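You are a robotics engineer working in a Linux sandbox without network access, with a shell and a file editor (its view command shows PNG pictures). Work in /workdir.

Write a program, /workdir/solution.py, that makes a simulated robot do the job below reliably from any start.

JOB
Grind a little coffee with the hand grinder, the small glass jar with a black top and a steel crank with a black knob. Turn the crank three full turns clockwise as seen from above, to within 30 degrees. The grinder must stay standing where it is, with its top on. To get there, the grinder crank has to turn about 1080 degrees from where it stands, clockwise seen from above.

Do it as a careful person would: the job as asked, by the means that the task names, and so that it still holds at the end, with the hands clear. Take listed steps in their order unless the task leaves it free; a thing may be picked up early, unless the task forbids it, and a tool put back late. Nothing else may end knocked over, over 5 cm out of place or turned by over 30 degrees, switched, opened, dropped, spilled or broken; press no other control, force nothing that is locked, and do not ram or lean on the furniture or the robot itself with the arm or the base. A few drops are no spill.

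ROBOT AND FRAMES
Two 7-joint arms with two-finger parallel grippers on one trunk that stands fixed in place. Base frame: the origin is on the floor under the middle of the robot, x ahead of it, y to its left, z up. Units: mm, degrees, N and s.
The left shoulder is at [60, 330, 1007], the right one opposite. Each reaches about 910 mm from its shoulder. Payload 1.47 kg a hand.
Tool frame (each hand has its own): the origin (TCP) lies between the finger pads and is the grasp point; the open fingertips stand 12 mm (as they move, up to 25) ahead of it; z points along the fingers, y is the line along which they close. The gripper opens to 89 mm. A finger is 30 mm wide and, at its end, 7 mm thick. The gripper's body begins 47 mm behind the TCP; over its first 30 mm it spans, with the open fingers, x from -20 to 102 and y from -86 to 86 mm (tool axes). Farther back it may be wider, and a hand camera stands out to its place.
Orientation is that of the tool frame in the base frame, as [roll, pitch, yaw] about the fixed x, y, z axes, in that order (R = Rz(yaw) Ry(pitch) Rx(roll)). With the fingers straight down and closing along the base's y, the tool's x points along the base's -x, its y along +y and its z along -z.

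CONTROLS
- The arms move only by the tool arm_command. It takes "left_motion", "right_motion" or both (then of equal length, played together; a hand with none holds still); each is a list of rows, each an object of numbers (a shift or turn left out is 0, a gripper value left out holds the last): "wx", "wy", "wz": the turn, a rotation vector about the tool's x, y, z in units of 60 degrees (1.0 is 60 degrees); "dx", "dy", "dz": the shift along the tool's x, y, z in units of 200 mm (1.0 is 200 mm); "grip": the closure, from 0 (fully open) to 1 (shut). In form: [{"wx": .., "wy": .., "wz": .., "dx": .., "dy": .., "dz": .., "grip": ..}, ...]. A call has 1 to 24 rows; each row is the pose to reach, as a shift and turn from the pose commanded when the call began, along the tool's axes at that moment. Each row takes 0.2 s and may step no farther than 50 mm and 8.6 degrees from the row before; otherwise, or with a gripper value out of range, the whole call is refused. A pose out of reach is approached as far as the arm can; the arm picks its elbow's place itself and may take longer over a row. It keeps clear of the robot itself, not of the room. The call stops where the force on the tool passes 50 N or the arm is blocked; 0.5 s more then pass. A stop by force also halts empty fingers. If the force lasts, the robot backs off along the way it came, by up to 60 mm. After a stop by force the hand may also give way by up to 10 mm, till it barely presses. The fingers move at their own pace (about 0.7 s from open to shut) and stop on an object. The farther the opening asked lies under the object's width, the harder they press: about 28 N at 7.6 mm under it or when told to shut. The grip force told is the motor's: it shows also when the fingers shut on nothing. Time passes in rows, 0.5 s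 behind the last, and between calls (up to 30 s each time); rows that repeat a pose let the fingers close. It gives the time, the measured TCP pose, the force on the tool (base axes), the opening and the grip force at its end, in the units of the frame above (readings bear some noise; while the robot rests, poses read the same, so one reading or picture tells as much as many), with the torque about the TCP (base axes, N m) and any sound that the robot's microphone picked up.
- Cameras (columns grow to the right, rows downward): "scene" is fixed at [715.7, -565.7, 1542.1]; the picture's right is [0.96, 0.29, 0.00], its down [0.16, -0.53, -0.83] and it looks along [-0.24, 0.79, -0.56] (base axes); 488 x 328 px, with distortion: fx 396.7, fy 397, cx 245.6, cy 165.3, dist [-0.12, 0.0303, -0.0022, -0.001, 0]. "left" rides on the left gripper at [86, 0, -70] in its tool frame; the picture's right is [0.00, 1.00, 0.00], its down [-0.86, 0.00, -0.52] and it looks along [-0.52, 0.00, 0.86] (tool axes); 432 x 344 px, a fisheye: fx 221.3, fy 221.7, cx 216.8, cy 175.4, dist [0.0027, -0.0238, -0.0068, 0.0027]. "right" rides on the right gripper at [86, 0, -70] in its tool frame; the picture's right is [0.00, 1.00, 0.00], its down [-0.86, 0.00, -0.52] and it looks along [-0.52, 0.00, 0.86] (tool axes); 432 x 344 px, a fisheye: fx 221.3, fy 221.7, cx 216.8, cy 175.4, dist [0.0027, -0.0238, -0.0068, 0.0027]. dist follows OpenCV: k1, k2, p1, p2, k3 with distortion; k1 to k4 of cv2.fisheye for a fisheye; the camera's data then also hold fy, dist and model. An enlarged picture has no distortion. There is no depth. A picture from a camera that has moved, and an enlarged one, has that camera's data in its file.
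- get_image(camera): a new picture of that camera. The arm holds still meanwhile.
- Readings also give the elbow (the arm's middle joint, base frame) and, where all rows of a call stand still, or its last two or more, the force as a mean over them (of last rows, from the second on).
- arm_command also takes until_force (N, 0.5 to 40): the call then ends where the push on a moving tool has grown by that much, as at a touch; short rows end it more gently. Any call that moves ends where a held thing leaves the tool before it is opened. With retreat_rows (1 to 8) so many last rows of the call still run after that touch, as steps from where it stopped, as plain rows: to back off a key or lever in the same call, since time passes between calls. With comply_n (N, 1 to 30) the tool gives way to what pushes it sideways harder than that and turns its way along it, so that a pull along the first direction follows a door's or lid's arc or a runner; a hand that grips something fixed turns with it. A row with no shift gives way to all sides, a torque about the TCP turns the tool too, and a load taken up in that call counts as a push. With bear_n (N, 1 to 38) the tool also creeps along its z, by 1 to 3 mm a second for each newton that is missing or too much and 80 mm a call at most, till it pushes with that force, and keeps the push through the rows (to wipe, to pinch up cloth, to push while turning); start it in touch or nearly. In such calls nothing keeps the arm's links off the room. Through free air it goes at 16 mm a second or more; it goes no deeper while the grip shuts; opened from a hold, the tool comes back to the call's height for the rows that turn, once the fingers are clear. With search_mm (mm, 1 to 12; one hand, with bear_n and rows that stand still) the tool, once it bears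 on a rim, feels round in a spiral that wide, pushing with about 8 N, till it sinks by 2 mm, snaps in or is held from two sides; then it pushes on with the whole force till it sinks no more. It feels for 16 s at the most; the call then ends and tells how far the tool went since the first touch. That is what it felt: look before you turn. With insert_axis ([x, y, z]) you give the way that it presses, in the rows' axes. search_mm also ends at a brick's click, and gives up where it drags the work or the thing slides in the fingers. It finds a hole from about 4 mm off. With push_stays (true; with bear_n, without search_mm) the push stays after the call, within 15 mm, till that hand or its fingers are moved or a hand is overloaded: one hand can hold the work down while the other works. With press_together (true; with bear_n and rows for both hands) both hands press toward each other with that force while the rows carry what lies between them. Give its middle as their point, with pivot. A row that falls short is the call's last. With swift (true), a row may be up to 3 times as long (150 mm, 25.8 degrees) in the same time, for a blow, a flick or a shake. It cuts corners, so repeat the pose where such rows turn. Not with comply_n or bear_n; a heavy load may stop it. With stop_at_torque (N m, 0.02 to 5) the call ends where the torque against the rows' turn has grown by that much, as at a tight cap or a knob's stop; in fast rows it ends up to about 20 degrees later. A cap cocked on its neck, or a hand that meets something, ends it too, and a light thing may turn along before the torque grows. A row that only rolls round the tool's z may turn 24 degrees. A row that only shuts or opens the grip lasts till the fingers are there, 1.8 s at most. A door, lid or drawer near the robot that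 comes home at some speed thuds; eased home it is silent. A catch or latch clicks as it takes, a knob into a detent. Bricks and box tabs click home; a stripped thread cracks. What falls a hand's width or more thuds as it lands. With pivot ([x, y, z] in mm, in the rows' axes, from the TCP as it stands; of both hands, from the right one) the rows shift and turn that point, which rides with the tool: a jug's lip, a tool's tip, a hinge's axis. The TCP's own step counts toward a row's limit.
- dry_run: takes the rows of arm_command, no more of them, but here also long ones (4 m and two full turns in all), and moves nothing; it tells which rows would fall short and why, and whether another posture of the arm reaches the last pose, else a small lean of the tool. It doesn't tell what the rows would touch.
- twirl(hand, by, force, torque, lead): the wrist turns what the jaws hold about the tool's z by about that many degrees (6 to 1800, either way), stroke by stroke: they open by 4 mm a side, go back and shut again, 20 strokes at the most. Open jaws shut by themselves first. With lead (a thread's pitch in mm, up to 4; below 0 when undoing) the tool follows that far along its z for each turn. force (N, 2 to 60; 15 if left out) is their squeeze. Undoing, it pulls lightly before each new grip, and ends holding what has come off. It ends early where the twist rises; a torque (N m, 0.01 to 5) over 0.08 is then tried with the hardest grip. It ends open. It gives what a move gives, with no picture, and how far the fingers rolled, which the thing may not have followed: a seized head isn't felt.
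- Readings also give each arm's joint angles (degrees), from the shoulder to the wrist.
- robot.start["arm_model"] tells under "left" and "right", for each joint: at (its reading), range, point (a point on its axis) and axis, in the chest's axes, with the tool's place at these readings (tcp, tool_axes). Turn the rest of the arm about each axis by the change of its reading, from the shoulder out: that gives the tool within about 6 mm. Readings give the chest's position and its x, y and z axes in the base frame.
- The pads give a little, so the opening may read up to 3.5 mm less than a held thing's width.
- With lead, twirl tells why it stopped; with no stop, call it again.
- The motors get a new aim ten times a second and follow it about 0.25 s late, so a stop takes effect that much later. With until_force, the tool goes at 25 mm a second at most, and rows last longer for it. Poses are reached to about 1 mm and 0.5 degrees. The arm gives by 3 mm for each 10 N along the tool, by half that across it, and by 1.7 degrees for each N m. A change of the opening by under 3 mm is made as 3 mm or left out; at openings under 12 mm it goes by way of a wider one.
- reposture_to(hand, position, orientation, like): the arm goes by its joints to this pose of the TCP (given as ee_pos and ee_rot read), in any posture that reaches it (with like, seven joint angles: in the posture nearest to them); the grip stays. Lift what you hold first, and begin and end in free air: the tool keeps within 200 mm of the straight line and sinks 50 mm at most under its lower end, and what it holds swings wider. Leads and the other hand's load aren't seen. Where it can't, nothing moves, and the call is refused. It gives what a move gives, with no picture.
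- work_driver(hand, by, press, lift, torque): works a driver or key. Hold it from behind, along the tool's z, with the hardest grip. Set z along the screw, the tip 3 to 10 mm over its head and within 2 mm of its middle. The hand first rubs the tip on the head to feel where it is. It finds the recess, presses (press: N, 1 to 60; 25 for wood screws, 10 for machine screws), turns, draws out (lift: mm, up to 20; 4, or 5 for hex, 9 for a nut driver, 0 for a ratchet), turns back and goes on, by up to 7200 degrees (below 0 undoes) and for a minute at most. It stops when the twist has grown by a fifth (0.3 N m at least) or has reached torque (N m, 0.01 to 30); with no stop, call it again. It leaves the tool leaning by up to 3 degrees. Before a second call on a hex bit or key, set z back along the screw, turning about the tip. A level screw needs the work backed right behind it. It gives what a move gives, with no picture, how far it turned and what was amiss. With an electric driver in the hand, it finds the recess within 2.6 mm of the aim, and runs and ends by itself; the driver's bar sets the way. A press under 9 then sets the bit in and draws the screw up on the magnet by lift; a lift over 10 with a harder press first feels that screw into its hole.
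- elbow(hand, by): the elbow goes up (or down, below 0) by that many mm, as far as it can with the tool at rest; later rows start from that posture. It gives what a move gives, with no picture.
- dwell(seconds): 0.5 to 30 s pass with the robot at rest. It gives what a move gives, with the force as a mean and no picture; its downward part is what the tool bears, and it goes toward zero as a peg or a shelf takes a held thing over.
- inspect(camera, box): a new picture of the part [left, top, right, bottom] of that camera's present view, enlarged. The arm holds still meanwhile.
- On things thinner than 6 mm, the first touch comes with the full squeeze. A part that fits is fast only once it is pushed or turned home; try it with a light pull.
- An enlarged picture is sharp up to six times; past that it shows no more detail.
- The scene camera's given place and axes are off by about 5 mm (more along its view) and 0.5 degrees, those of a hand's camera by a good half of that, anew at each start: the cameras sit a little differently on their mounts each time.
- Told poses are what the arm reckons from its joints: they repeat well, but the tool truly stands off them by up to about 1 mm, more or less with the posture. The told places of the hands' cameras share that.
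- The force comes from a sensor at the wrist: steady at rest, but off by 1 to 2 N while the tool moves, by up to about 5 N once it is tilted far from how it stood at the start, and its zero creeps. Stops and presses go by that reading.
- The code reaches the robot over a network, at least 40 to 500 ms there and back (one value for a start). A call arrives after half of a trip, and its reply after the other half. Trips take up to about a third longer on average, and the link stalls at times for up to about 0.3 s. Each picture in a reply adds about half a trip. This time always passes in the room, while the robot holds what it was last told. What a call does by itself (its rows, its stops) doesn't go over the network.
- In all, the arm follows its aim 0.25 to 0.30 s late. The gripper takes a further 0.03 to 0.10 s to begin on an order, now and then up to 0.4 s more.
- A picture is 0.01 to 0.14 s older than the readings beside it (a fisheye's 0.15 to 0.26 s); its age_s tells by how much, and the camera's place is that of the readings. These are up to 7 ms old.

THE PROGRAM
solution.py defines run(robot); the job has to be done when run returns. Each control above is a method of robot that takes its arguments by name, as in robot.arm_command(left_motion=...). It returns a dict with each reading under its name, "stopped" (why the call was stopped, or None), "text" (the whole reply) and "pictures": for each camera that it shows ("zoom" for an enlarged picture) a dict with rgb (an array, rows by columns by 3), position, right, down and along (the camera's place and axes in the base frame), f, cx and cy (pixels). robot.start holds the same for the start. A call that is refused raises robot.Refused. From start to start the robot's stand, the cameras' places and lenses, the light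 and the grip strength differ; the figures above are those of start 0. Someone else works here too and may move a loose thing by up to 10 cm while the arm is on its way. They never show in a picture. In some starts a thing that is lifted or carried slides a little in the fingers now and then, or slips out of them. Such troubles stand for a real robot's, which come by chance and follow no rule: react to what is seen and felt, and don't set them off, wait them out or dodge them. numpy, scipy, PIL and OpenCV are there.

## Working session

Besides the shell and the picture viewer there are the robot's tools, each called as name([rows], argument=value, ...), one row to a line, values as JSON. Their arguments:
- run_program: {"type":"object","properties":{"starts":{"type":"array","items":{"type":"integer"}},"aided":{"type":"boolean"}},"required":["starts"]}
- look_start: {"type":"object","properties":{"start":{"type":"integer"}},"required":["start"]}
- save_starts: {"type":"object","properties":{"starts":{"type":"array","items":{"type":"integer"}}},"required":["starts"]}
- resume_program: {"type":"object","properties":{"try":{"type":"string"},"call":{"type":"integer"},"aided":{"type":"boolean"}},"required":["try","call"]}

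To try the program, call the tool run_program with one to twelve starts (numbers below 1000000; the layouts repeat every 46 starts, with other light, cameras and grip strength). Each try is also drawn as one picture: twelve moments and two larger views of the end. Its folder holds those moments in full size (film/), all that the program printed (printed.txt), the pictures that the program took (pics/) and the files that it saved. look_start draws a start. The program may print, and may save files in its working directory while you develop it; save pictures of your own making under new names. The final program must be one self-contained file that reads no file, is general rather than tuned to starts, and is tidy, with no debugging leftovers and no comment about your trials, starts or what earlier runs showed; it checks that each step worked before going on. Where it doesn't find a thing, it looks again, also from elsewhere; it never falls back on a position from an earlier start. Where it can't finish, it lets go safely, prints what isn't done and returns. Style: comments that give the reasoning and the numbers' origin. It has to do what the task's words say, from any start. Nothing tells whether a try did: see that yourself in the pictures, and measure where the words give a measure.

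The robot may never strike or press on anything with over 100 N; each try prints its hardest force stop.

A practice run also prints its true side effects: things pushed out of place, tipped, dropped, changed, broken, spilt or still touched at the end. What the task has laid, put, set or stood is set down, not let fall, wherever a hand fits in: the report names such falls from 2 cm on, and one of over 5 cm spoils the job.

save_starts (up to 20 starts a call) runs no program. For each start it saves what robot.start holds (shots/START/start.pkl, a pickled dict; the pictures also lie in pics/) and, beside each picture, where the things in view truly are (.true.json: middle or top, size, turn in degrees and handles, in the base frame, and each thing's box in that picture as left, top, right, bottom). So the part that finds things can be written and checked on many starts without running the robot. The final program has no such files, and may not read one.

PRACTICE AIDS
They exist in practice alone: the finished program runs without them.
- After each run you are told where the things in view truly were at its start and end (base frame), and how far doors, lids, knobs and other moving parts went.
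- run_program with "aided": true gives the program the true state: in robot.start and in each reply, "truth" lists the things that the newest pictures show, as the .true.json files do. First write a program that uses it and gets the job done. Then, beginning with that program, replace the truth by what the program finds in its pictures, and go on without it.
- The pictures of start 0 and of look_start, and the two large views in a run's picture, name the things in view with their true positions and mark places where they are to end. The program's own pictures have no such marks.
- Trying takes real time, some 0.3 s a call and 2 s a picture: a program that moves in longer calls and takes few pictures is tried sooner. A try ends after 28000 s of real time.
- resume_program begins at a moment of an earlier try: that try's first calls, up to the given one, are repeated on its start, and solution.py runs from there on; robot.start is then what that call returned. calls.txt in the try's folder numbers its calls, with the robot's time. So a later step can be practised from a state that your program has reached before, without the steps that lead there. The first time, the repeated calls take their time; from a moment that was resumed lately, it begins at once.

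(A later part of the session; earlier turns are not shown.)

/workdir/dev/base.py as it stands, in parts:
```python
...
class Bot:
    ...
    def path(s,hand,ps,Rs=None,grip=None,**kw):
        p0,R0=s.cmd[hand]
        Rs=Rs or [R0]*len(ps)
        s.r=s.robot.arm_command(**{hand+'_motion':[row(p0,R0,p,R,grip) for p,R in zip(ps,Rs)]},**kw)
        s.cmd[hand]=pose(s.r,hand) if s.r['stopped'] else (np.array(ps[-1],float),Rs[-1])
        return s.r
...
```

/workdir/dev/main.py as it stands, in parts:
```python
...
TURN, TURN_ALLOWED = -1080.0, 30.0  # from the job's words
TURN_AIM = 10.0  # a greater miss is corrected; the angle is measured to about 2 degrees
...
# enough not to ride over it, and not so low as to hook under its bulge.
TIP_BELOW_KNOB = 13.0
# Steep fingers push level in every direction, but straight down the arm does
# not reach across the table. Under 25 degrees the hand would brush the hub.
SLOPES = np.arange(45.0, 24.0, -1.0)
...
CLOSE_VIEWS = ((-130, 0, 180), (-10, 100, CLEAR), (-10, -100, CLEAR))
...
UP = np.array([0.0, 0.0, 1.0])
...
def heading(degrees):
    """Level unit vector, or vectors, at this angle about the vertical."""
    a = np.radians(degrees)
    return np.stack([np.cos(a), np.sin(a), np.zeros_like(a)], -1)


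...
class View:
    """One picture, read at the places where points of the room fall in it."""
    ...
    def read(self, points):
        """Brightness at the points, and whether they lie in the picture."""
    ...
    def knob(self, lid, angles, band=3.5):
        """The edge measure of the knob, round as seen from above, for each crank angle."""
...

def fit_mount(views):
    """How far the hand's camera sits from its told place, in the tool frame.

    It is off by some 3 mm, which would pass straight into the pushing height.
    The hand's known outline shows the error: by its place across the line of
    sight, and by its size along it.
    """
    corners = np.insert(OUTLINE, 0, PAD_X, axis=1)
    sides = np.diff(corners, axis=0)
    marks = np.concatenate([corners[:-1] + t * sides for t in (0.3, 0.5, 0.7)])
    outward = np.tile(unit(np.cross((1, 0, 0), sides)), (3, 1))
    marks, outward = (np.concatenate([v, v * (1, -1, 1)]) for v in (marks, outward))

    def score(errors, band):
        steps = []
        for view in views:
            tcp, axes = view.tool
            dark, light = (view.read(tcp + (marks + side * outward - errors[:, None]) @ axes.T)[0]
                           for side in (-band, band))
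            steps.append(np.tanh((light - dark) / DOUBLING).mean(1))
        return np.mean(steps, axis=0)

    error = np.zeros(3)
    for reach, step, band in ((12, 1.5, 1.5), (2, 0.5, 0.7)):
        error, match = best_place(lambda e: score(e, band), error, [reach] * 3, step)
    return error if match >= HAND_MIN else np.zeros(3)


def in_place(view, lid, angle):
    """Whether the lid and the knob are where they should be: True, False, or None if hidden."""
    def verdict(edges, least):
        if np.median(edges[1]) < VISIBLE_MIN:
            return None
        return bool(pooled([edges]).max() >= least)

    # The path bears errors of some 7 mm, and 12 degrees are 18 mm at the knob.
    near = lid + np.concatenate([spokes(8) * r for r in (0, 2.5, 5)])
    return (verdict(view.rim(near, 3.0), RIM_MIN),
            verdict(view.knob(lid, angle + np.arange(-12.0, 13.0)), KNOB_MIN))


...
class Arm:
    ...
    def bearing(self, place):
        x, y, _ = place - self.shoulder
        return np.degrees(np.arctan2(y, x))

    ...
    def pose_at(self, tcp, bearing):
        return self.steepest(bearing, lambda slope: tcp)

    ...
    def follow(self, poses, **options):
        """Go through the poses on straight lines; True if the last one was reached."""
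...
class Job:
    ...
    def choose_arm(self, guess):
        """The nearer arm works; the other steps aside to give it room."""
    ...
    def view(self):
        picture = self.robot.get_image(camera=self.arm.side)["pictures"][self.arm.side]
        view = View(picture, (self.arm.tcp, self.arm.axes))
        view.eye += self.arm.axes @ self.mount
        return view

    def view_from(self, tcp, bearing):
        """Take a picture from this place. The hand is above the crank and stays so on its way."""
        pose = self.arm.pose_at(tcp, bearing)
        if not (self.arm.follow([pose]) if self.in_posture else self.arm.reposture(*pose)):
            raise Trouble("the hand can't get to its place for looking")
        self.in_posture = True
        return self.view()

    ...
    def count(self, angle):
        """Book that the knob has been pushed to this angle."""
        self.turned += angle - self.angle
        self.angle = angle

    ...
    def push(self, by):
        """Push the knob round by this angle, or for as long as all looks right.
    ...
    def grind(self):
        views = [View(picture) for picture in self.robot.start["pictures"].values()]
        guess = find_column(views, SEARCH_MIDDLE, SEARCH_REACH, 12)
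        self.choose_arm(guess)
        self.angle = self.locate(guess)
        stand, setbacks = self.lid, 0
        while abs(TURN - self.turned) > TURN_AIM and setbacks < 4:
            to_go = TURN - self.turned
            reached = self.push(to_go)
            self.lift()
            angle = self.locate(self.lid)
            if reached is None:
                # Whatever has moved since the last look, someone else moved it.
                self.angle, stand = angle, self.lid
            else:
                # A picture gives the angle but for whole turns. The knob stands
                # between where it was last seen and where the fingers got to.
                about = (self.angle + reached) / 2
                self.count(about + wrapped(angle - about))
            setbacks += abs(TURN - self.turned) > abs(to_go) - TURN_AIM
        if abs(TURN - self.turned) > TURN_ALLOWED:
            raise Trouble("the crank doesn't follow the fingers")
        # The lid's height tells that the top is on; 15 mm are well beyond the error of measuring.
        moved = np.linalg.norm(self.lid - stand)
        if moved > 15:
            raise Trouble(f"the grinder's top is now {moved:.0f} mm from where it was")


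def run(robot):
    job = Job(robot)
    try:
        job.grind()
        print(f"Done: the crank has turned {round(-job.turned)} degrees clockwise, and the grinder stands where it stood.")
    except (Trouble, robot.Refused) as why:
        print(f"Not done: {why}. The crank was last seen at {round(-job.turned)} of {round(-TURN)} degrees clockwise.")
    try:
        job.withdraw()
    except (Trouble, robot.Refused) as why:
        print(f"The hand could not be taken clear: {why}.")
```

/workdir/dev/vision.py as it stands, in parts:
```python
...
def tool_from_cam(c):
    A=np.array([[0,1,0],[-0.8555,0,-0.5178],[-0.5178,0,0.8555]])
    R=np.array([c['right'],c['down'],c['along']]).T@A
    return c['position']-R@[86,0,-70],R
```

```bash
cd /workdir; cat > /tmp/c3.py <<'EOF'
import sys,glob,json; sys.path.insert(0,'dev')
import main
from main import *
from vision import tool_from_cam
np.set_printoptions(precision=1,suppress=True,linewidth=220)
def load(f):
    p=json.load(open(f[:-4]+'.json')); p['rgb']=cv2.imread(f)[:,:,::-1].copy(); return p
src=open('dev/main.py').read()
for d,side,first in (('014_start6','right',4),('014_start1','right',4),('014_start9','left',1),('014_start4','left',1)):
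    fs=sorted(glob.glob(f'runs/{d}/pics/*_{side}.png'))
    for part in (fs[first:first+3],fs[-3:]):
        views=[View(p,tool_from_cam(p)) for p in map(load,part)]
        res=[]
        for alt in ("((12, 1.5, 1.5), (2, 0.5, 0.7))","((12, 1.5, 1.5), (4, 0.5, 0.7))","((12, 1, 1.0), (4, 0.5, 0.7))"):
            ns={}; exec(src.replace("((12, 1.5, 1.5), (2, 0.5, 0.7))",alt),ns); res.append(ns['fit_mount'](views))
        print(d,*res)
EOF
python /tmp/c3.py
```

```text
014_start6 [-1.   1.5  2. ] [-1.   1.5  2. ] [-1.   1.5  2. ]
014_start6 [-1.   1.5  2. ] [-1.   1.5  2. ] [-1.   1.5  2. ]
014_start1 [ 2.   0.5 -4. ] [ 2.   0.5 -4. ] [ 2.   0.5 -4. ]
014_start1 [ 2.5  0.5 -4.5] [ 2.5  0.5 -4.5] [ 2.5  0.5 -4.5]
014_start9 [-1.5  0.   5. ] [-1.5  0.   5. ] [-1.5  0.   5. ]
014_start9 [-1.5  0.   5. ] [-1.5  0.   5. ] [-1.5  0.   5. ]
014_start4 [-2.   1.5  3.5] [-2.   1.5  3.5] [-2.   1.5  3.5]
014_start4 [-2.   1.5  3.5] [-2.   1.5  3.5] [-2.   1.5  3.5]
```

View /workdir/runs/014_start6/film.png

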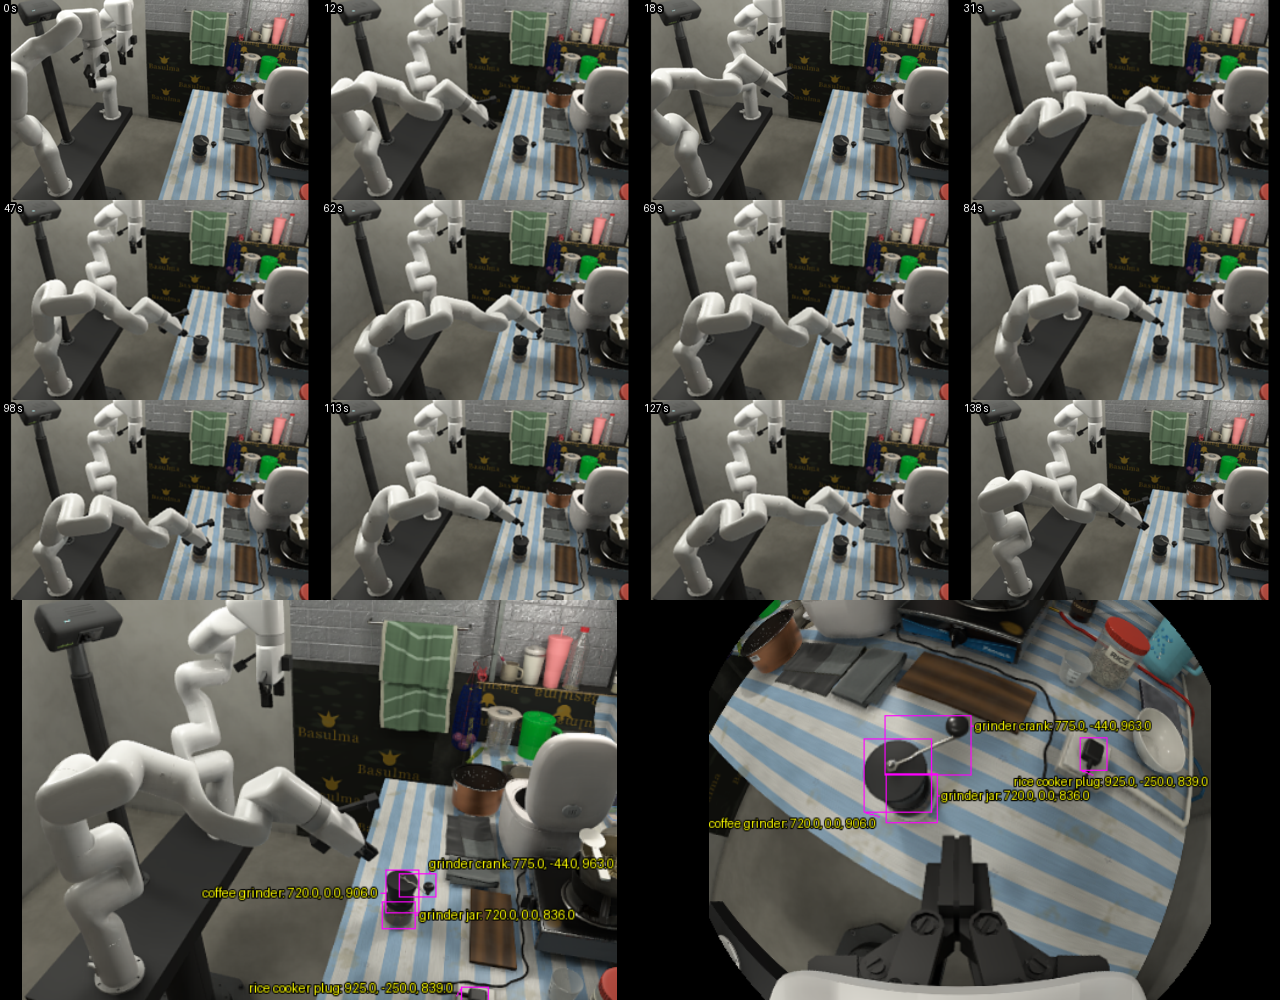

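```bash
cd /workdir; cat dev/main.py > solution.py; cat >> solution.py <<'EOF'

def run(robot):
    np.set_printoptions(precision=1,suppress=True,linewidth=200)
    job=Job(robot); g=np.array([720.,0,931]); job.choose_arm(g-[0,50,0]); arm=job.arm
    c=robot.start['pictures'][arm.side]; print('told mount',(c['position']-np.array(robot.start[arm.side+'_ee_pos']))@Rotation.from_euler('xyz',robot.start[arm.side+'_ee_rot'],degrees=True).as_matrix())
    b=arm.bearing(g); frame=np.array([heading(b),heading(b+90.),UP])
    job.view_from(g+CLOSE_VIEWS[0]@frame,b)
    for extra in (0,1,2,3):
        for off in CLOSE_VIEWS[1:]+CLOSE_VIEWS[:1]:
            pose=arm.pose_at(g+off@frame,b); arm.follow([pose]*(1+extra)); v=job.view()
            print(extra,'tcp-aim',arm.tcp-pose[0],'eye in tool',(v.eye-arm.tcp)@arm.axes)
EOF
```

```text
(no output)
```

run_program(starts=[6,1])

```text
start 6: the program ran to its end; ended at 36 s after 28 calls; force stops 0; side effects: none; picture: runs/015_start6/film.png
truly, at the start (base frame, mm): grinder crank middle [773.0, -47.0, 963.0], turned to -0.0 degrees (shut 0.0, open 360.0)
truly, at the end (base frame, mm): grinder crank middle [773.0, -47.0, 963.0], turned to -0.0 degrees (shut 0.0, open 360.0); coffee grinder middle [720.0, 0.0, 906.0], turned -90.0 degrees; grinder jar middle [720.0, 0.0, 836.0], turned -90.0 degrees
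truly, parts that move: grinder crank turns from 0 (shut) to 360 (open) degrees: -0 at the start, -0 to -0 on the way, -0 at the end; stove knob turns from 0 (shut) to 160 (open) degrees: 0 at the start, 0 to 0 on the way, 0 at the end
told mount [ 86.3   0.1 -69.8]
0 tcp-aim [-0.2 -0.1 -0.8] eye in tool [ 86.6  -0.2 -69.8]
0 tcp-aim [ 0.7 -0.2 -0.1] eye in tool [ 85.9  -0.4 -69.8]
0 tcp-aim [-0.4  0.5  0.7] eye in tool [ 86.   -0.3 -69.6]
1 tcp-aim [-0.4  0.3 -0.8] eye in tool [ 86.2   0.1 -69.6]
1 tcp-aim [1.5 0.  0.5] eye in tool [ 86.   -0.1 -69.7]
1 tcp-aim [-0.3  0.2  0.2] eye in tool [ 85.7  -0.1 -69.5]
2 tcp-aim [ 0.8 -0.2 -0.3] eye in tool [ 85.9   0.1 -69.8]
2 tcp-aim [-0.6 -0.4  0.5] eye in tool [ 85.8  -0.2 -69.5]
2 tcp-aim [-0.1 -0.8 -0.3] eye in tool [ 86.2  -0.1 -69.7]
3 tcp-aim [-0.6  0.5  0.3] eye in tool [ 86.1  -0.  -69.2]
3 tcp-aim [ 0.7 -0.1  0.3] eye in tool [ 86.   -0.1 -69.7]
3 tcp-aim [-0.3  0.4  0.2] eye in tool [ 85.9  -0.  -69.1]

start 1: the program ran to its end; ended at 41 s after 28 calls; force stops 0; side effects: none; picture: runs/015_start1/film.png
truly, at the start (base frame, mm): grinder crank middle [773.0, -47.0, 963.0], turned to -0.0 degrees (shut 0.0, open 360.0)
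truly, at the end (base frame, mm): grinder crank middle [773.0, -47.0, 963.0], turned to -0.0 degrees (shut 0.0, open 360.0); coffee grinder middle [720.0, 0.0, 906.0], turned -90.0 degrees; grinder jar middle [720.0, 0.0, 836.0], turned -90.0 degrees
truly, parts that move: grinder crank turns from 0 (shut) to 360 (open) degrees: -0 at the start, -0 to -0 on the way, -0 at the end; stove knob turns from 0 (shut) to 160 (open) degrees: 0 at the start, 0 to 0 on the way, 0 at the end
told mount [ 86.1   0.3 -69.9]
0 tcp-aim [ 0.8 -0.5 -0.8] eye in tool [ 86.2   0.1 -70.1]
0 tcp-aim [-1.2  0.3  1.2] eye in tool [ 85.9  -0.2 -69.5]
0 tcp-aim [ 1.  -0.5  0.7] eye in tool [ 86.    0.3 -69.7]
1 tcp-aim [-0.5  0.2 -0.3] eye in tool [ 86.4   0.5 -69.7]
1 tcp-aim [ 0.6 -0.8 -0.6] eye in tool [ 86.1  -0.7 -69.5]
1 tcp-aim [-0.3  0.6 -0.6] eye in tool [ 86.2  -0.3 -69.5]
2 tcp-aim [-0.   0.5 -0.9] eye in tool [ 85.6   0.3 -69.7]
2 tcp-aim [ 0.1 -0.2 -0.1] eye in tool [ 85.9  -0.4 -69.8]
2 tcp-aim [ 0.4 -0.3  0.6] eye in tool [ 85.8  -0.3 -69.9]
3 tcp-aim [-0.3 -0.5 -0.8] eye in tool [ 86.   -0.7 -69.8]
3 tcp-aim [-0.1 -0.3  0.3] eye in tool [ 86.   -0.4 -69.6]
3 tcp-aim [-0.4  0.2  0.5] eye in tool [ 86.1  -0.1 -69.6]
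```

```bash
cd /workdir; python - <<'EOF'
s=open('dev/main.py').read()
def rep(a,b):
    global s
    assert s.count(a)==1,(s.count(a),a)
    s=s.replace(a,b)
rep('''            to_go = TURN - self.turned
            reached = self.push(to_go)
''','''            to_go, before = TURN - self.turned, self.lid
            reached = self.push(to_go)
''')
rep('''            setbacks += abs(TURN - self.turned) > abs(to_go) - TURN_AIM
''','''            # Give up rather than keep at a crank that is stuck, or drag the grinder about.
            stuck = abs(TURN - self.turned) > abs(to_go) - TURN_AIM
            if stuck or np.linalg.norm(self.lid - before) > PLAY:
                setbacks += 1
''')
rep('''        # The lid's height tells that the top is on; 15 mm are well beyond the error of measuring.
        moved = np.linalg.norm(self.lid - stand)
        if moved > 15:
''','''        # The lid's place tells both that the grinder has stayed and that its top is on.
        moved = np.linalg.norm(self.lid - stand)
        if moved > 2 * PLAY:
''')
rep('''TIP_BELOW_KNOB = 13.0
''','''TIP_BELOW_KNOB = 13.0
PLAY = 7.0  # the error of place that this bears, half the knob's radius; the lid is measured to 1 to 3 mm
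''')
rep('''    # The path bears errors of some 7 mm, and 12 degrees are 18 mm at the knob.
''','''    # With the edge's own width this allows the lid its PLAY; 12 degrees are 18 mm at the knob.
''')
rep('''        print(f"Done: the crank has turned {round(-job.turned)} degrees clockwise, and the grinder stands where it stood.")''',
    '''        print(f"Done: the crank has turned {round(-job.turned)} degrees clockwise; the grinder stands in its place.")''')
open('dev/main.py','w').write(s)
EOF
cp dev/main.py solution.py; awk 'length>120{print FILENAME": "FNR": "length}' solution.py; python -m pyflakes solution.py 2>&1 | head; sed -n 1,72p solution.py; sed -n '/def enter/,$p' solution.py
```

```text
python3.13: No module named pyflakes
"""Turn the crank of a hand coffee grinder three full turns clockwise.

The crank needs well under 1 N at its knob, less than it takes to slide or tip
the grinder. So one hand, with its fingers shut, leads the knob round from
behind, as a finger winds a dial. A grip on the knob would pass every error of
the path on to the loose grinder; a push leaves it free to stand. The other
hand stays away: on the jar, its camera would stand in the crank's way.

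The hand's camera finds the lid and the knob, watches that they keep their
places on the way round, and measures the crank again at the end.

Units are mm, degrees and N. Angles about the vertical count counter-clockwise
from the base's x, so a clockwise turn is negative.
"""

import cv2
import numpy as np
from scipy.ndimage import map_coordinates
from scipy.spatial.transform import Rotation

TURN, TURN_ALLOWED = -1080.0, 30.0  # from the job's words
TURN_AIM = 10.0  # a greater miss is corrected; the angle is measured to about 2 degrees

# The grinder, measured on enlarged side views. Its place, called "lid" below,
# is the middle of the lid's rim, and heights count from there.
LID_R = 41.0
COLUMN = ((0, LID_R), (-30, 36), (-65, 38), (-95, 41), (-128, 41))  # (height, radius) down to the foot
CRANK_R = 86.0  # from the axis to the knob
KNOB_R = 13.5
KNOB_UP = 41.0  # the knob's widest place

# The shut fingers in the tool frame, measured likewise: pads and their outer
# ribs as boxes, and half the hand's outline (y, z) from the tip back, as its
# camera sees it on the plane of the pads' upper face.
PAD_X, TIP_Z = 15.5, 25.0
FINGER_BOXES = (((-PAD_X, -7, -15), (PAD_X, 7, TIP_Z)), ((-8, -14, -15), (8, 14, 16)))
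OUTLINE = np.array([(1.5, 20.7), (5.7, 20.6), (5.7, 3.2), (11.4, 3.1), (11.4, -17.0),
                    (16.5, -27.5), (26.3, -36.9), (42.0, -40.5), (45.8, -43.8)])

# The fingers' lowest edge runs this far under the knob's widest place: low
# enough not to ride over it, and not so low as to hook under its bulge.
TIP_BELOW_KNOB = 13.0
PLAY = 7.0  # the error of place that this bears, half the knob's radius; the lid is measured to 1 to 3 mm
# Steep fingers push level in every direction, but straight down the arm does
# not reach across the table. Under 25 degrees the hand would brush the hub.
SLOPES = np.arange(45.0, 24.0, -1.0)
# Elbow up, wrist unrolled, camera on top and so clear of the grinder.
POSTURE = [25.0, 0.0, 0.0, 120.0, 0.0, 15.0, 0.0]

BACK_OFF = 22.0  # degrees behind the knob for going down and up: a gap of 30 mm
CLEAR = 120.0  # a TCP this high over the lid has its fingertips 35 mm over the knob
ARC_STEP = 5.0  # per row; the chord strays 0.1 mm from the circle
ARC_PER_LOOK = 45.0
TOUCH = 6.0  # stops a move near the grinder; the reading is off by up to 2 N in motion

# Where the grinder is sought: the space at table height that the arms can work in.
SEARCH_MIDDLE, SEARCH_REACH = (690, 0, 950), (240, 360, 108)
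# Places high over that space to look again from, two at a time for depth.
LOOKOUTS = (((470, 130, 1200), (470, -70, 1200)), ((600, -110, 1170), (600, 190, 1170)))
# Close views as (ahead, left, up) of the lid. The first shows the crank's whole
# circle past the fingers; the others look down from both sides, for the height.
CLOSE_VIEWS = ((-130, 0, 180), (-10, 100, CLEAR), (-10, -100, CLEAR))

# Scores run from 0 (no likeness) to 1 (a perfect match).
COLUMN_MIN, RIM_MIN, KNOB_MIN, HAND_MIN = 0.42, 0.5, 0.35, 0.5
VISIBLE_MIN = 0.3  # share of an outline that has to be in sight to judge it
DOUBLING = np.log(2)  # an edge counts nearly in full once it doubles the brightness

UP = np.array([0.0, 0.0, 1.0])


class Trouble(Exception):
    def enter(self, sense):
        """Set the fingers down behind the knob. Someone may have moved the grinder, so look on the way."""
        down = self.pushing_pose(self.angle - sense * BACK_OFF, sense)
        for pose, options in ((self.pose_over(down[0]), {}), (down, {"until_force": TOUCH})):
            # At some angles the hand hides both lid and knob; then the force stop alone guards the way down.
            if not self.arm.follow([pose], **options) or False in in_place(self.view(), self.lid, self.angle):
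                return False
        return True

    def push(self, by):
        """Push the knob round by this angle, or for as long as all looks right.

        Returns the angle that the fingers got to, or None if they never touched it.
        """
        sense = np.sign(by)
        # Don't begin unless the circle's farthest point is in reach.
        self.pose_over(self.pushing_pose(self.arm.bearing(self.lid), sense)[0])
        if not self.enter(sense):
            return None
        fingers = self.angle - sense * BACK_OFF
        for target in self.angle + np.linspace(0, by, int(np.ceil(abs(by) / ARC_PER_LOOK)) + 1)[1:]:
            if not self.sweep(fingers, target, sense):
                self.arm.shift(-20 * heading(target + 90.0 * sense), until_force=TOUCH)
                return target
            fingers = target
            lid_seen, knob_seen = in_place(self.view(), self.lid, target)
            if knob_seen:
                self.count(target)
            # The fingers hide the knob for a third of each turn, not for two.
            if lid_seen is False or knob_seen is False or abs(target - self.angle) > 240:
                break
        # Back away first: rising beside the knob would rub it or hook it.
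        self.sweep(fingers, fingers - sense * BACK_OFF, sense)
        return fingers

    def lift(self):
        """Raise the fingers straight up till they are clear of the crank."""
        if self.lid is not None and self.arm.tcp[2] < self.lid[2] + CLEAR - 10:
            if not self.arm.follow([self.pose_over(self.arm.tcp)]):
                raise Trouble("the hand can't rise")

    def withdraw(self):
        """Leave the hand well above and before the grinder."""
        self.lift()
        if self.in_posture and not self.arm.shift(60 * UP - 120 * heading(self.arm.bearing(self.arm.tcp))):
            raise Trouble("it stopped on its way back")

    def grind(self):
        views = [View(picture) for picture in self.robot.start["pictures"].values()]
        guess = find_column(views, SEARCH_MIDDLE, SEARCH_REACH, 12)
        self.choose_arm(guess)
        self.angle = self.locate(guess)
        stand, setbacks = self.lid, 0
        while abs(TURN - self.turned) > TURN_AIM and setbacks < 4:
            to_go, before = TURN - self.turned, self.lid
            reached = self.push(to_go)
            self.lift()
            angle = self.locate(self.lid)
            if reached is None:
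                # Whatever has moved since the last look, someone else moved it.
                self.angle, stand = angle, self.lid
            else:
                # A picture gives the angle but for whole turns. The knob stands
                # between where it was last seen and where the fingers got to.
                about = (self.angle + reached) / 2
                self.count(about + wrapped(angle - about))
            # Give up rather than keep at a crank that is stuck, or drag the grinder about.
            stuck = abs(TURN - self.turned) > abs(to_go) - TURN_AIM
            if stuck or np.linalg.norm(self.lid - before) > PLAY:
                setbacks += 1
        if abs(TURN - self.turned) > TURN_ALLOWED:
            raise Trouble("the crank doesn't follow the fingers")
        # The lid's place tells both that the grinder has stayed and that its top is on.
        moved = np.linalg.norm(self.lid - stand)
        if moved > 2 * PLAY:
            raise Trouble(f"the grinder's top is now {moved:.0f} mm from where it was")


def run(robot):
    job = Job(robot)
    try:
        job.grind()
        print(f"Done: the crank has turned {round(-job.turned)} degrees clockwise; the grinder stands in its place.")
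    except (Trouble, robot.Refused) as why:
        print(f"Not done: {why}. The crank was last seen at {round(-job.turned)} of {round(-TURN)} degrees clockwise.")
    try:
        job.withdraw()
    except (Trouble, robot.Refused) as why:
        print(f"The hand could not be taken clear: {why}.")
```

run_program(starts=[1001,2002,3003,4004,5005,61236,72347,83458,94569,105670,216781,327893])

```text
start 1001: the program ran to its end; ended at 131 s after 69 calls; force stops 0; side effects: none; picture: runs/016_start1001/film.png
truly, at the start (base frame, mm): grinder crank middle [773.0, -48.0, 963.0], turned to -0.0 degrees (shut 0.0, open 360.0)
truly, at the end (base frame, mm): grinder crank middle [773.0, -47.0, 963.0], turned to -1078.9 degrees (shut 0.0, open 360.0); coffee grinder middle [720.0, 0.0, 906.0], turned -91.0 degrees; grinder jar middle [720.0, 0.0, 836.0], turned -91.0 degrees
truly, parts that move: grinder crank turns from 0 (shut) to 360 (open) degrees: -0 at the start, -1078.9 to -0 on the way, -1078.9 at the end; stove knob turns from 0 (shut) to 160 (open) degrees: 0 at the start, 0 to 0 on the way, 0 at the end; rice cooker lid turns from 0 (shut) to 86 (open) degrees: 86 at the start, 86 to 86 on the way, 86 at the end
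Done: the crank has turned 1079 degrees clockwise; the grinder stands in its place.

start 2002: the program ran to its end; ended at 129 s after 69 calls; force stops 0; side effects: none; picture: runs/016_start2002/film.png
truly, at the start (base frame, mm): grinder crank middle [773.0, 2.0, 963.0], turned to -0.0 degrees (shut 0.0, open 360.0)
truly, at the end (base frame, mm): grinder crank middle [774.0, 4.0, 963.0], turned to -1077.7 degrees (shut 0.0, open 360.0); coffee grinder middle [720.0, 50.0, 906.0], turned -91.0 degrees; grinder jar middle [720.0, 50.0, 836.0], turned -91.0 degrees
truly, parts that move: grinder crank turns from 0 (shut) to 360 (open) degrees: -0 at the start, -1077.7 to -0 on the way, -1077.7 at the end; stove knob turns from 0 (shut) to 160 (open) degrees: 0 at the start, 0 to 0 on the way, 0 at the end; rice cooker lid turns from 0 (shut) to 86 (open) degrees: 86 at the start, 86 to 86 on the way, 86 at the end
Done: the crank has turned 1079 degrees clockwise; the grinder stands in its place.

start 3003: the program ran to its end; ended at 121 s after 69 calls; force stops 0; side effects: none; picture: runs/016_start3003/film.png
truly, at the start (base frame, mm): grinder crank middle [823.0, 2.0, 963.0], turned to -0.0 degrees (shut 0.0, open 360.0)
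truly, at the end (base frame, mm): grinder crank middle [825.0, 5.0, 963.0], turned to -1077.1 degrees (shut 0.0, open 360.0); coffee grinder middle [770.0, 50.0, 906.0], turned -91.0 degrees; grinder jar middle [770.0, 50.0, 836.0], turned -91.0 degrees
truly, parts that move: grinder crank turns from 0 (shut) to 360 (open) degrees: -0 at the start, -1077.1 to -0 on the way, -1077.1 at the end; stove knob turns from 0 (shut) to 160 (open) degrees: 0 at the start, 0 to 0 on the way, 0 at the end; rice cooker lid turns from 0 (shut) to 86 (open) degrees: 86 at the start, 86 to 86 on the way, 86 at the end
Done: the crank has turned 1078 degrees clockwise; the grinder stands in its place.

start 4004: the program ran to its end; ended at 143 s after 69 calls; force stops 0; side effects: none; picture: runs/016_start4004/film.png
truly, at the start (base frame, mm): grinder crank middle [773.0, 52.0, 963.0], turned to -0.0 degrees (shut 0.0, open 360.0)
truly, at the end (base frame, mm): grinder crank middle [775.0, 55.0, 963.0], turned to -1076.5 degrees (shut 0.0, open 360.0); coffee grinder middle [720.0, 100.0, 906.0], turned -91.0 degrees; grinder jar middle [720.0, 100.0, 836.0], turned -91.0 degrees
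truly, parts that move: grinder crank turns from 0 (shut) to 360 (open) degrees: -0 at the start, -1076.5 to -0 on the way, -1076.5 at the end; stove knob turns from 0 (shut) to 160 (open) degrees: 0 at the start, 0 to 0 on the way, 0 at the end; rice cooker lid turns from 0 (shut) to 86 (open) degrees: 86 at the start, 86 to 86 on the way, 86 at the end
Done: the crank has turned 1078 degrees clockwise; the grinder stands in its place.

start 5005: the program ran to its end; ended at 157 s after 69 calls; force stops 0; side effects: none; picture: runs/016_start5005/film.png
truly, at the start (base frame, mm): grinder crank middle [823.0, 3.0, 963.0], turned to -0.0 degrees (shut 0.0, open 360.0)
truly, at the end (base frame, mm): grinder crank middle [825.0, 6.0, 963.0], turned to -1076.2 degrees (shut 0.0, open 360.0); coffee grinder middle [770.0, 50.0, 906.0], turned -91.0 degrees; grinder jar middle [770.0, 50.0, 836.0], turned -91.0 degrees
truly, parts that move: grinder crank turns from 0 (shut) to 360 (open) degrees: -0 at the start, -1076.2 to -0 on the way, -1076.2 at the end; stove knob turns from 0 (shut) to 160 (open) degrees: 0 at the start, 0 to 0 on the way, 0 at the end; rice cooker lid turns from 0 (shut) to 86 (open) degrees: 86 at the start, 86 to 86 on the way, 86 at the end
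Done: the crank has turned 1076 degrees clockwise; the grinder stands in its place.

start 61236: the program ran to its end; ended at 139 s after 69 calls; force stops 0; side effects: none; picture: runs/016_start61236/film.png
truly, at the start (base frame, mm): grinder crank middle [723.0, 2.0, 963.0], turned to -0.0 degrees (shut 0.0, open 360.0)
truly, at the end (base frame, mm): grinder crank middle [723.0, 3.0, 963.0], turned to -1079.0 degrees (shut 0.0, open 360.0); coffee grinder middle [670.0, 50.0, 906.0], turned -91.0 degrees; grinder jar middle [670.0, 50.0, 836.0], turned -91.0 degrees
truly, parts that move: grinder crank turns from 0 (shut) to 360 (open) degrees: -0 at the start, -1079 to -0 on the way, -1079 at the end; stove knob turns from 0 (shut) to 160 (open) degrees: 0 at the start, 0 to 0 on the way, 0 at the end; rice cooker lid turns from 0 (shut) to 86 (open) degrees: 86 at the start, 86 to 86 on the way, 86 at the end
Done: the crank has turned 1081 degrees clockwise; the grinder stands in its place.

start 72347: the program ran to its end; ended at 148 s after 69 calls; force stops 0; side effects: none; picture: runs/016_start72347/film.png
truly, at the start (base frame, mm): grinder crank middle [773.0, -47.0, 963.0], turned to -0.0 degrees (shut 0.0, open 360.0)
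truly, at the end (base frame, mm): grinder crank middle [773.0, -46.0, 963.0], turned to -1078.4 degrees (shut 0.0, open 360.0); coffee grinder middle [720.0, 0.0, 906.0], turned -91.0 degrees; grinder jar middle [720.0, 0.0, 836.0], turned -91.0 degrees
truly, parts that move: grinder crank turns from 0 (shut) to 360 (open) degrees: -0 at the start, -1078.4 to -0 on the way, -1078.4 at the end; stove knob turns from 0 (shut) to 160 (open) degrees: 0 at the start, 0 to 0 on the way, 0 at the end; rice cooker lid turns from 0 (shut) to 86 (open) degrees: 86 at the start, 86 to 86 on the way, 86 at the end
Done: the crank has turned 1080 degrees clockwise; the grinder stands in its place.

start 83458: the program ran to its end; ended at 132 s after 69 calls; force stops 0; side effects: none; picture: runs/016_start83458/film.png
truly, at the start (base frame, mm): grinder crank middle [773.0, 3.0, 963.0], turned to -0.0 degrees (shut 0.0, open 360.0)
truly, at the end (base frame, mm): grinder crank middle [773.0, 3.0, 963.0], turned to -1079.0 degrees (shut 0.0, open 360.0); coffee grinder middle [720.0, 50.0, 906.0], turned -91.0 degrees; grinder jar middle [720.0, 50.0, 836.0], turned -91.0 degrees
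truly, parts that move: grinder crank turns from 0 (shut) to 360 (open) degrees: -0 at the start, -1079 to -0 on the way, -1079 at the end; stove knob turns from 0 (shut) to 160 (open) degrees: 0 at the start, 0 to 0 on the way, 0 at the end; rice cooker lid turns from 0 (shut) to 86 (open) degrees: 86 at the start, 86 to 86 on the way, 86 at the end
Done: the crank has turned 1080 degrees clockwise; the grinder stands in its place.

start 94569: the program ran to its end; ended at 131 s after 69 calls; force stops 0; side effects: none; picture: runs/016_start94569/film.png
truly, at the start (base frame, mm): grinder crank middle [823.0, 3.0, 963.0], turned to -0.0 degrees (shut 0.0, open 360.0)
truly, at the end (base frame, mm): grinder crank middle [825.0, 5.0, 963.0], turned to -1076.8 degrees (shut 0.0, open 360.0); coffee grinder middle [770.0, 50.0, 906.0], turned -91.0 degrees; grinder jar middle [770.0, 50.0, 836.0], turned -91.0 degrees
truly, parts that move: grinder crank turns from 0 (shut) to 360 (open) degrees: -0 at the start, -1076.8 to -0 on the way, -1076.8 at the end; stove knob turns from 0 (shut) to 160 (open) degrees: 0 at the start, 0 to 0 on the way, 0 at the end; rice cooker lid turns from 0 (shut) to 86 (open) degrees: 86 at the start, 86 to 86 on the way, 86 at the end
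Done: the crank has turned 1078 degrees clockwise; the grinder stands in its place.

start 105670: the program ran to its end; ended at 128 s after 69 calls; force stops 0; side effects: none; picture: runs/016_start105670/film.png
truly, at the start (base frame, mm): grinder crank middle [823.0, 3.0, 963.0], turned to -0.0 degrees (shut 0.0, open 360.0)
truly, at the end (base frame, mm): grinder crank middle [822.0, 2.0, 963.0], turned to -1080.1 degrees (shut 0.0, open 360.0); coffee grinder middle [770.0, 50.0, 906.0], turned -91.0 degrees; grinder jar middle [770.0, 50.0, 836.0], turned -91.0 degrees
truly, parts that move: grinder crank turns from 0 (shut) to 360 (open) degrees: -0 at the start, -1080.1 to -0 on the way, -1080.1 at the end; stove knob turns from 0 (shut) to 160 (open) degrees: 0 at the start, 0 to 0 on the way, 0 at the end; rice cooker lid turns from 0 (shut) to 86 (open) degrees: 86 at the start, 86 to 86 on the way, 86 at the end
Done: the crank has turned 1079 degrees clockwise; the grinder stands in its place.

start 216781: the program ran to its end; ended at 126 s after 69 calls; force stops 0; side effects: none; picture: runs/016_start216781/film.png
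truly, at the start (base frame, mm): grinder crank middle [773.0, 3.0, 963.0], turned to -0.0 degrees (shut 0.0, open 360.0)
truly, at the end (base frame, mm): grinder crank middle [773.0, 3.0, 963.0], turned to -1079.3 degrees (shut 0.0, open 360.0); coffee grinder middle [720.0, 50.0, 906.0], turned -91.0 degrees; grinder jar middle [720.0, 50.0, 836.0], turned -91.0 degrees
truly, parts that move: grinder crank turns from 0 (shut) to 360 (open) degrees: -0 at the start, -1079.3 to -0 on the way, -1079.3 at the end; stove knob turns from 0 (shut) to 160 (open) degrees: 0 at the start, 0 to 0 on the way, 0 at the end; rice cooker lid turns from 0 (shut) to 86 (open) degrees: 86 at the start, 86 to 86 on the way, 86 at the end
Done: the crank has turned 1078 degrees clockwise; the grinder stands in its place.

start 327893: the program ran to its end; ended at 123 s after 69 calls; force stops 0; side effects: none; picture: runs/016_start327893/film.png
truly, at the start (base frame, mm): grinder crank middle [723.0, 3.0, 963.0], turned to -0.0 degrees (shut 0.0, open 360.0)
truly, at the end (base frame, mm): grinder crank middle [723.0, 3.0, 963.0], turned to -1078.8 degrees (shut 0.0, open 360.0); coffee grinder middle [670.0, 50.0, 906.0], turned -91.0 degrees; grinder jar middle [670.0, 50.0, 836.0], turned -91.0 degrees
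truly, parts that move: grinder crank turns from 0 (shut) to 360 (open) degrees: -0 at the start, -1078.8 to -0 on the way, -1078.8 at the end; stove knob turns from 0 (shut) to 160 (open) degrees: 0 at the start, 0 to 0 on the way, 0 at the end; rice cooker lid turns from 0 (shut) to 86 (open) degrees: 86 at the start, 86 to 86 on the way, 86 at the end
Done: the crank has turned 1079 degrees clockwise; the grinder stands in its place.
```

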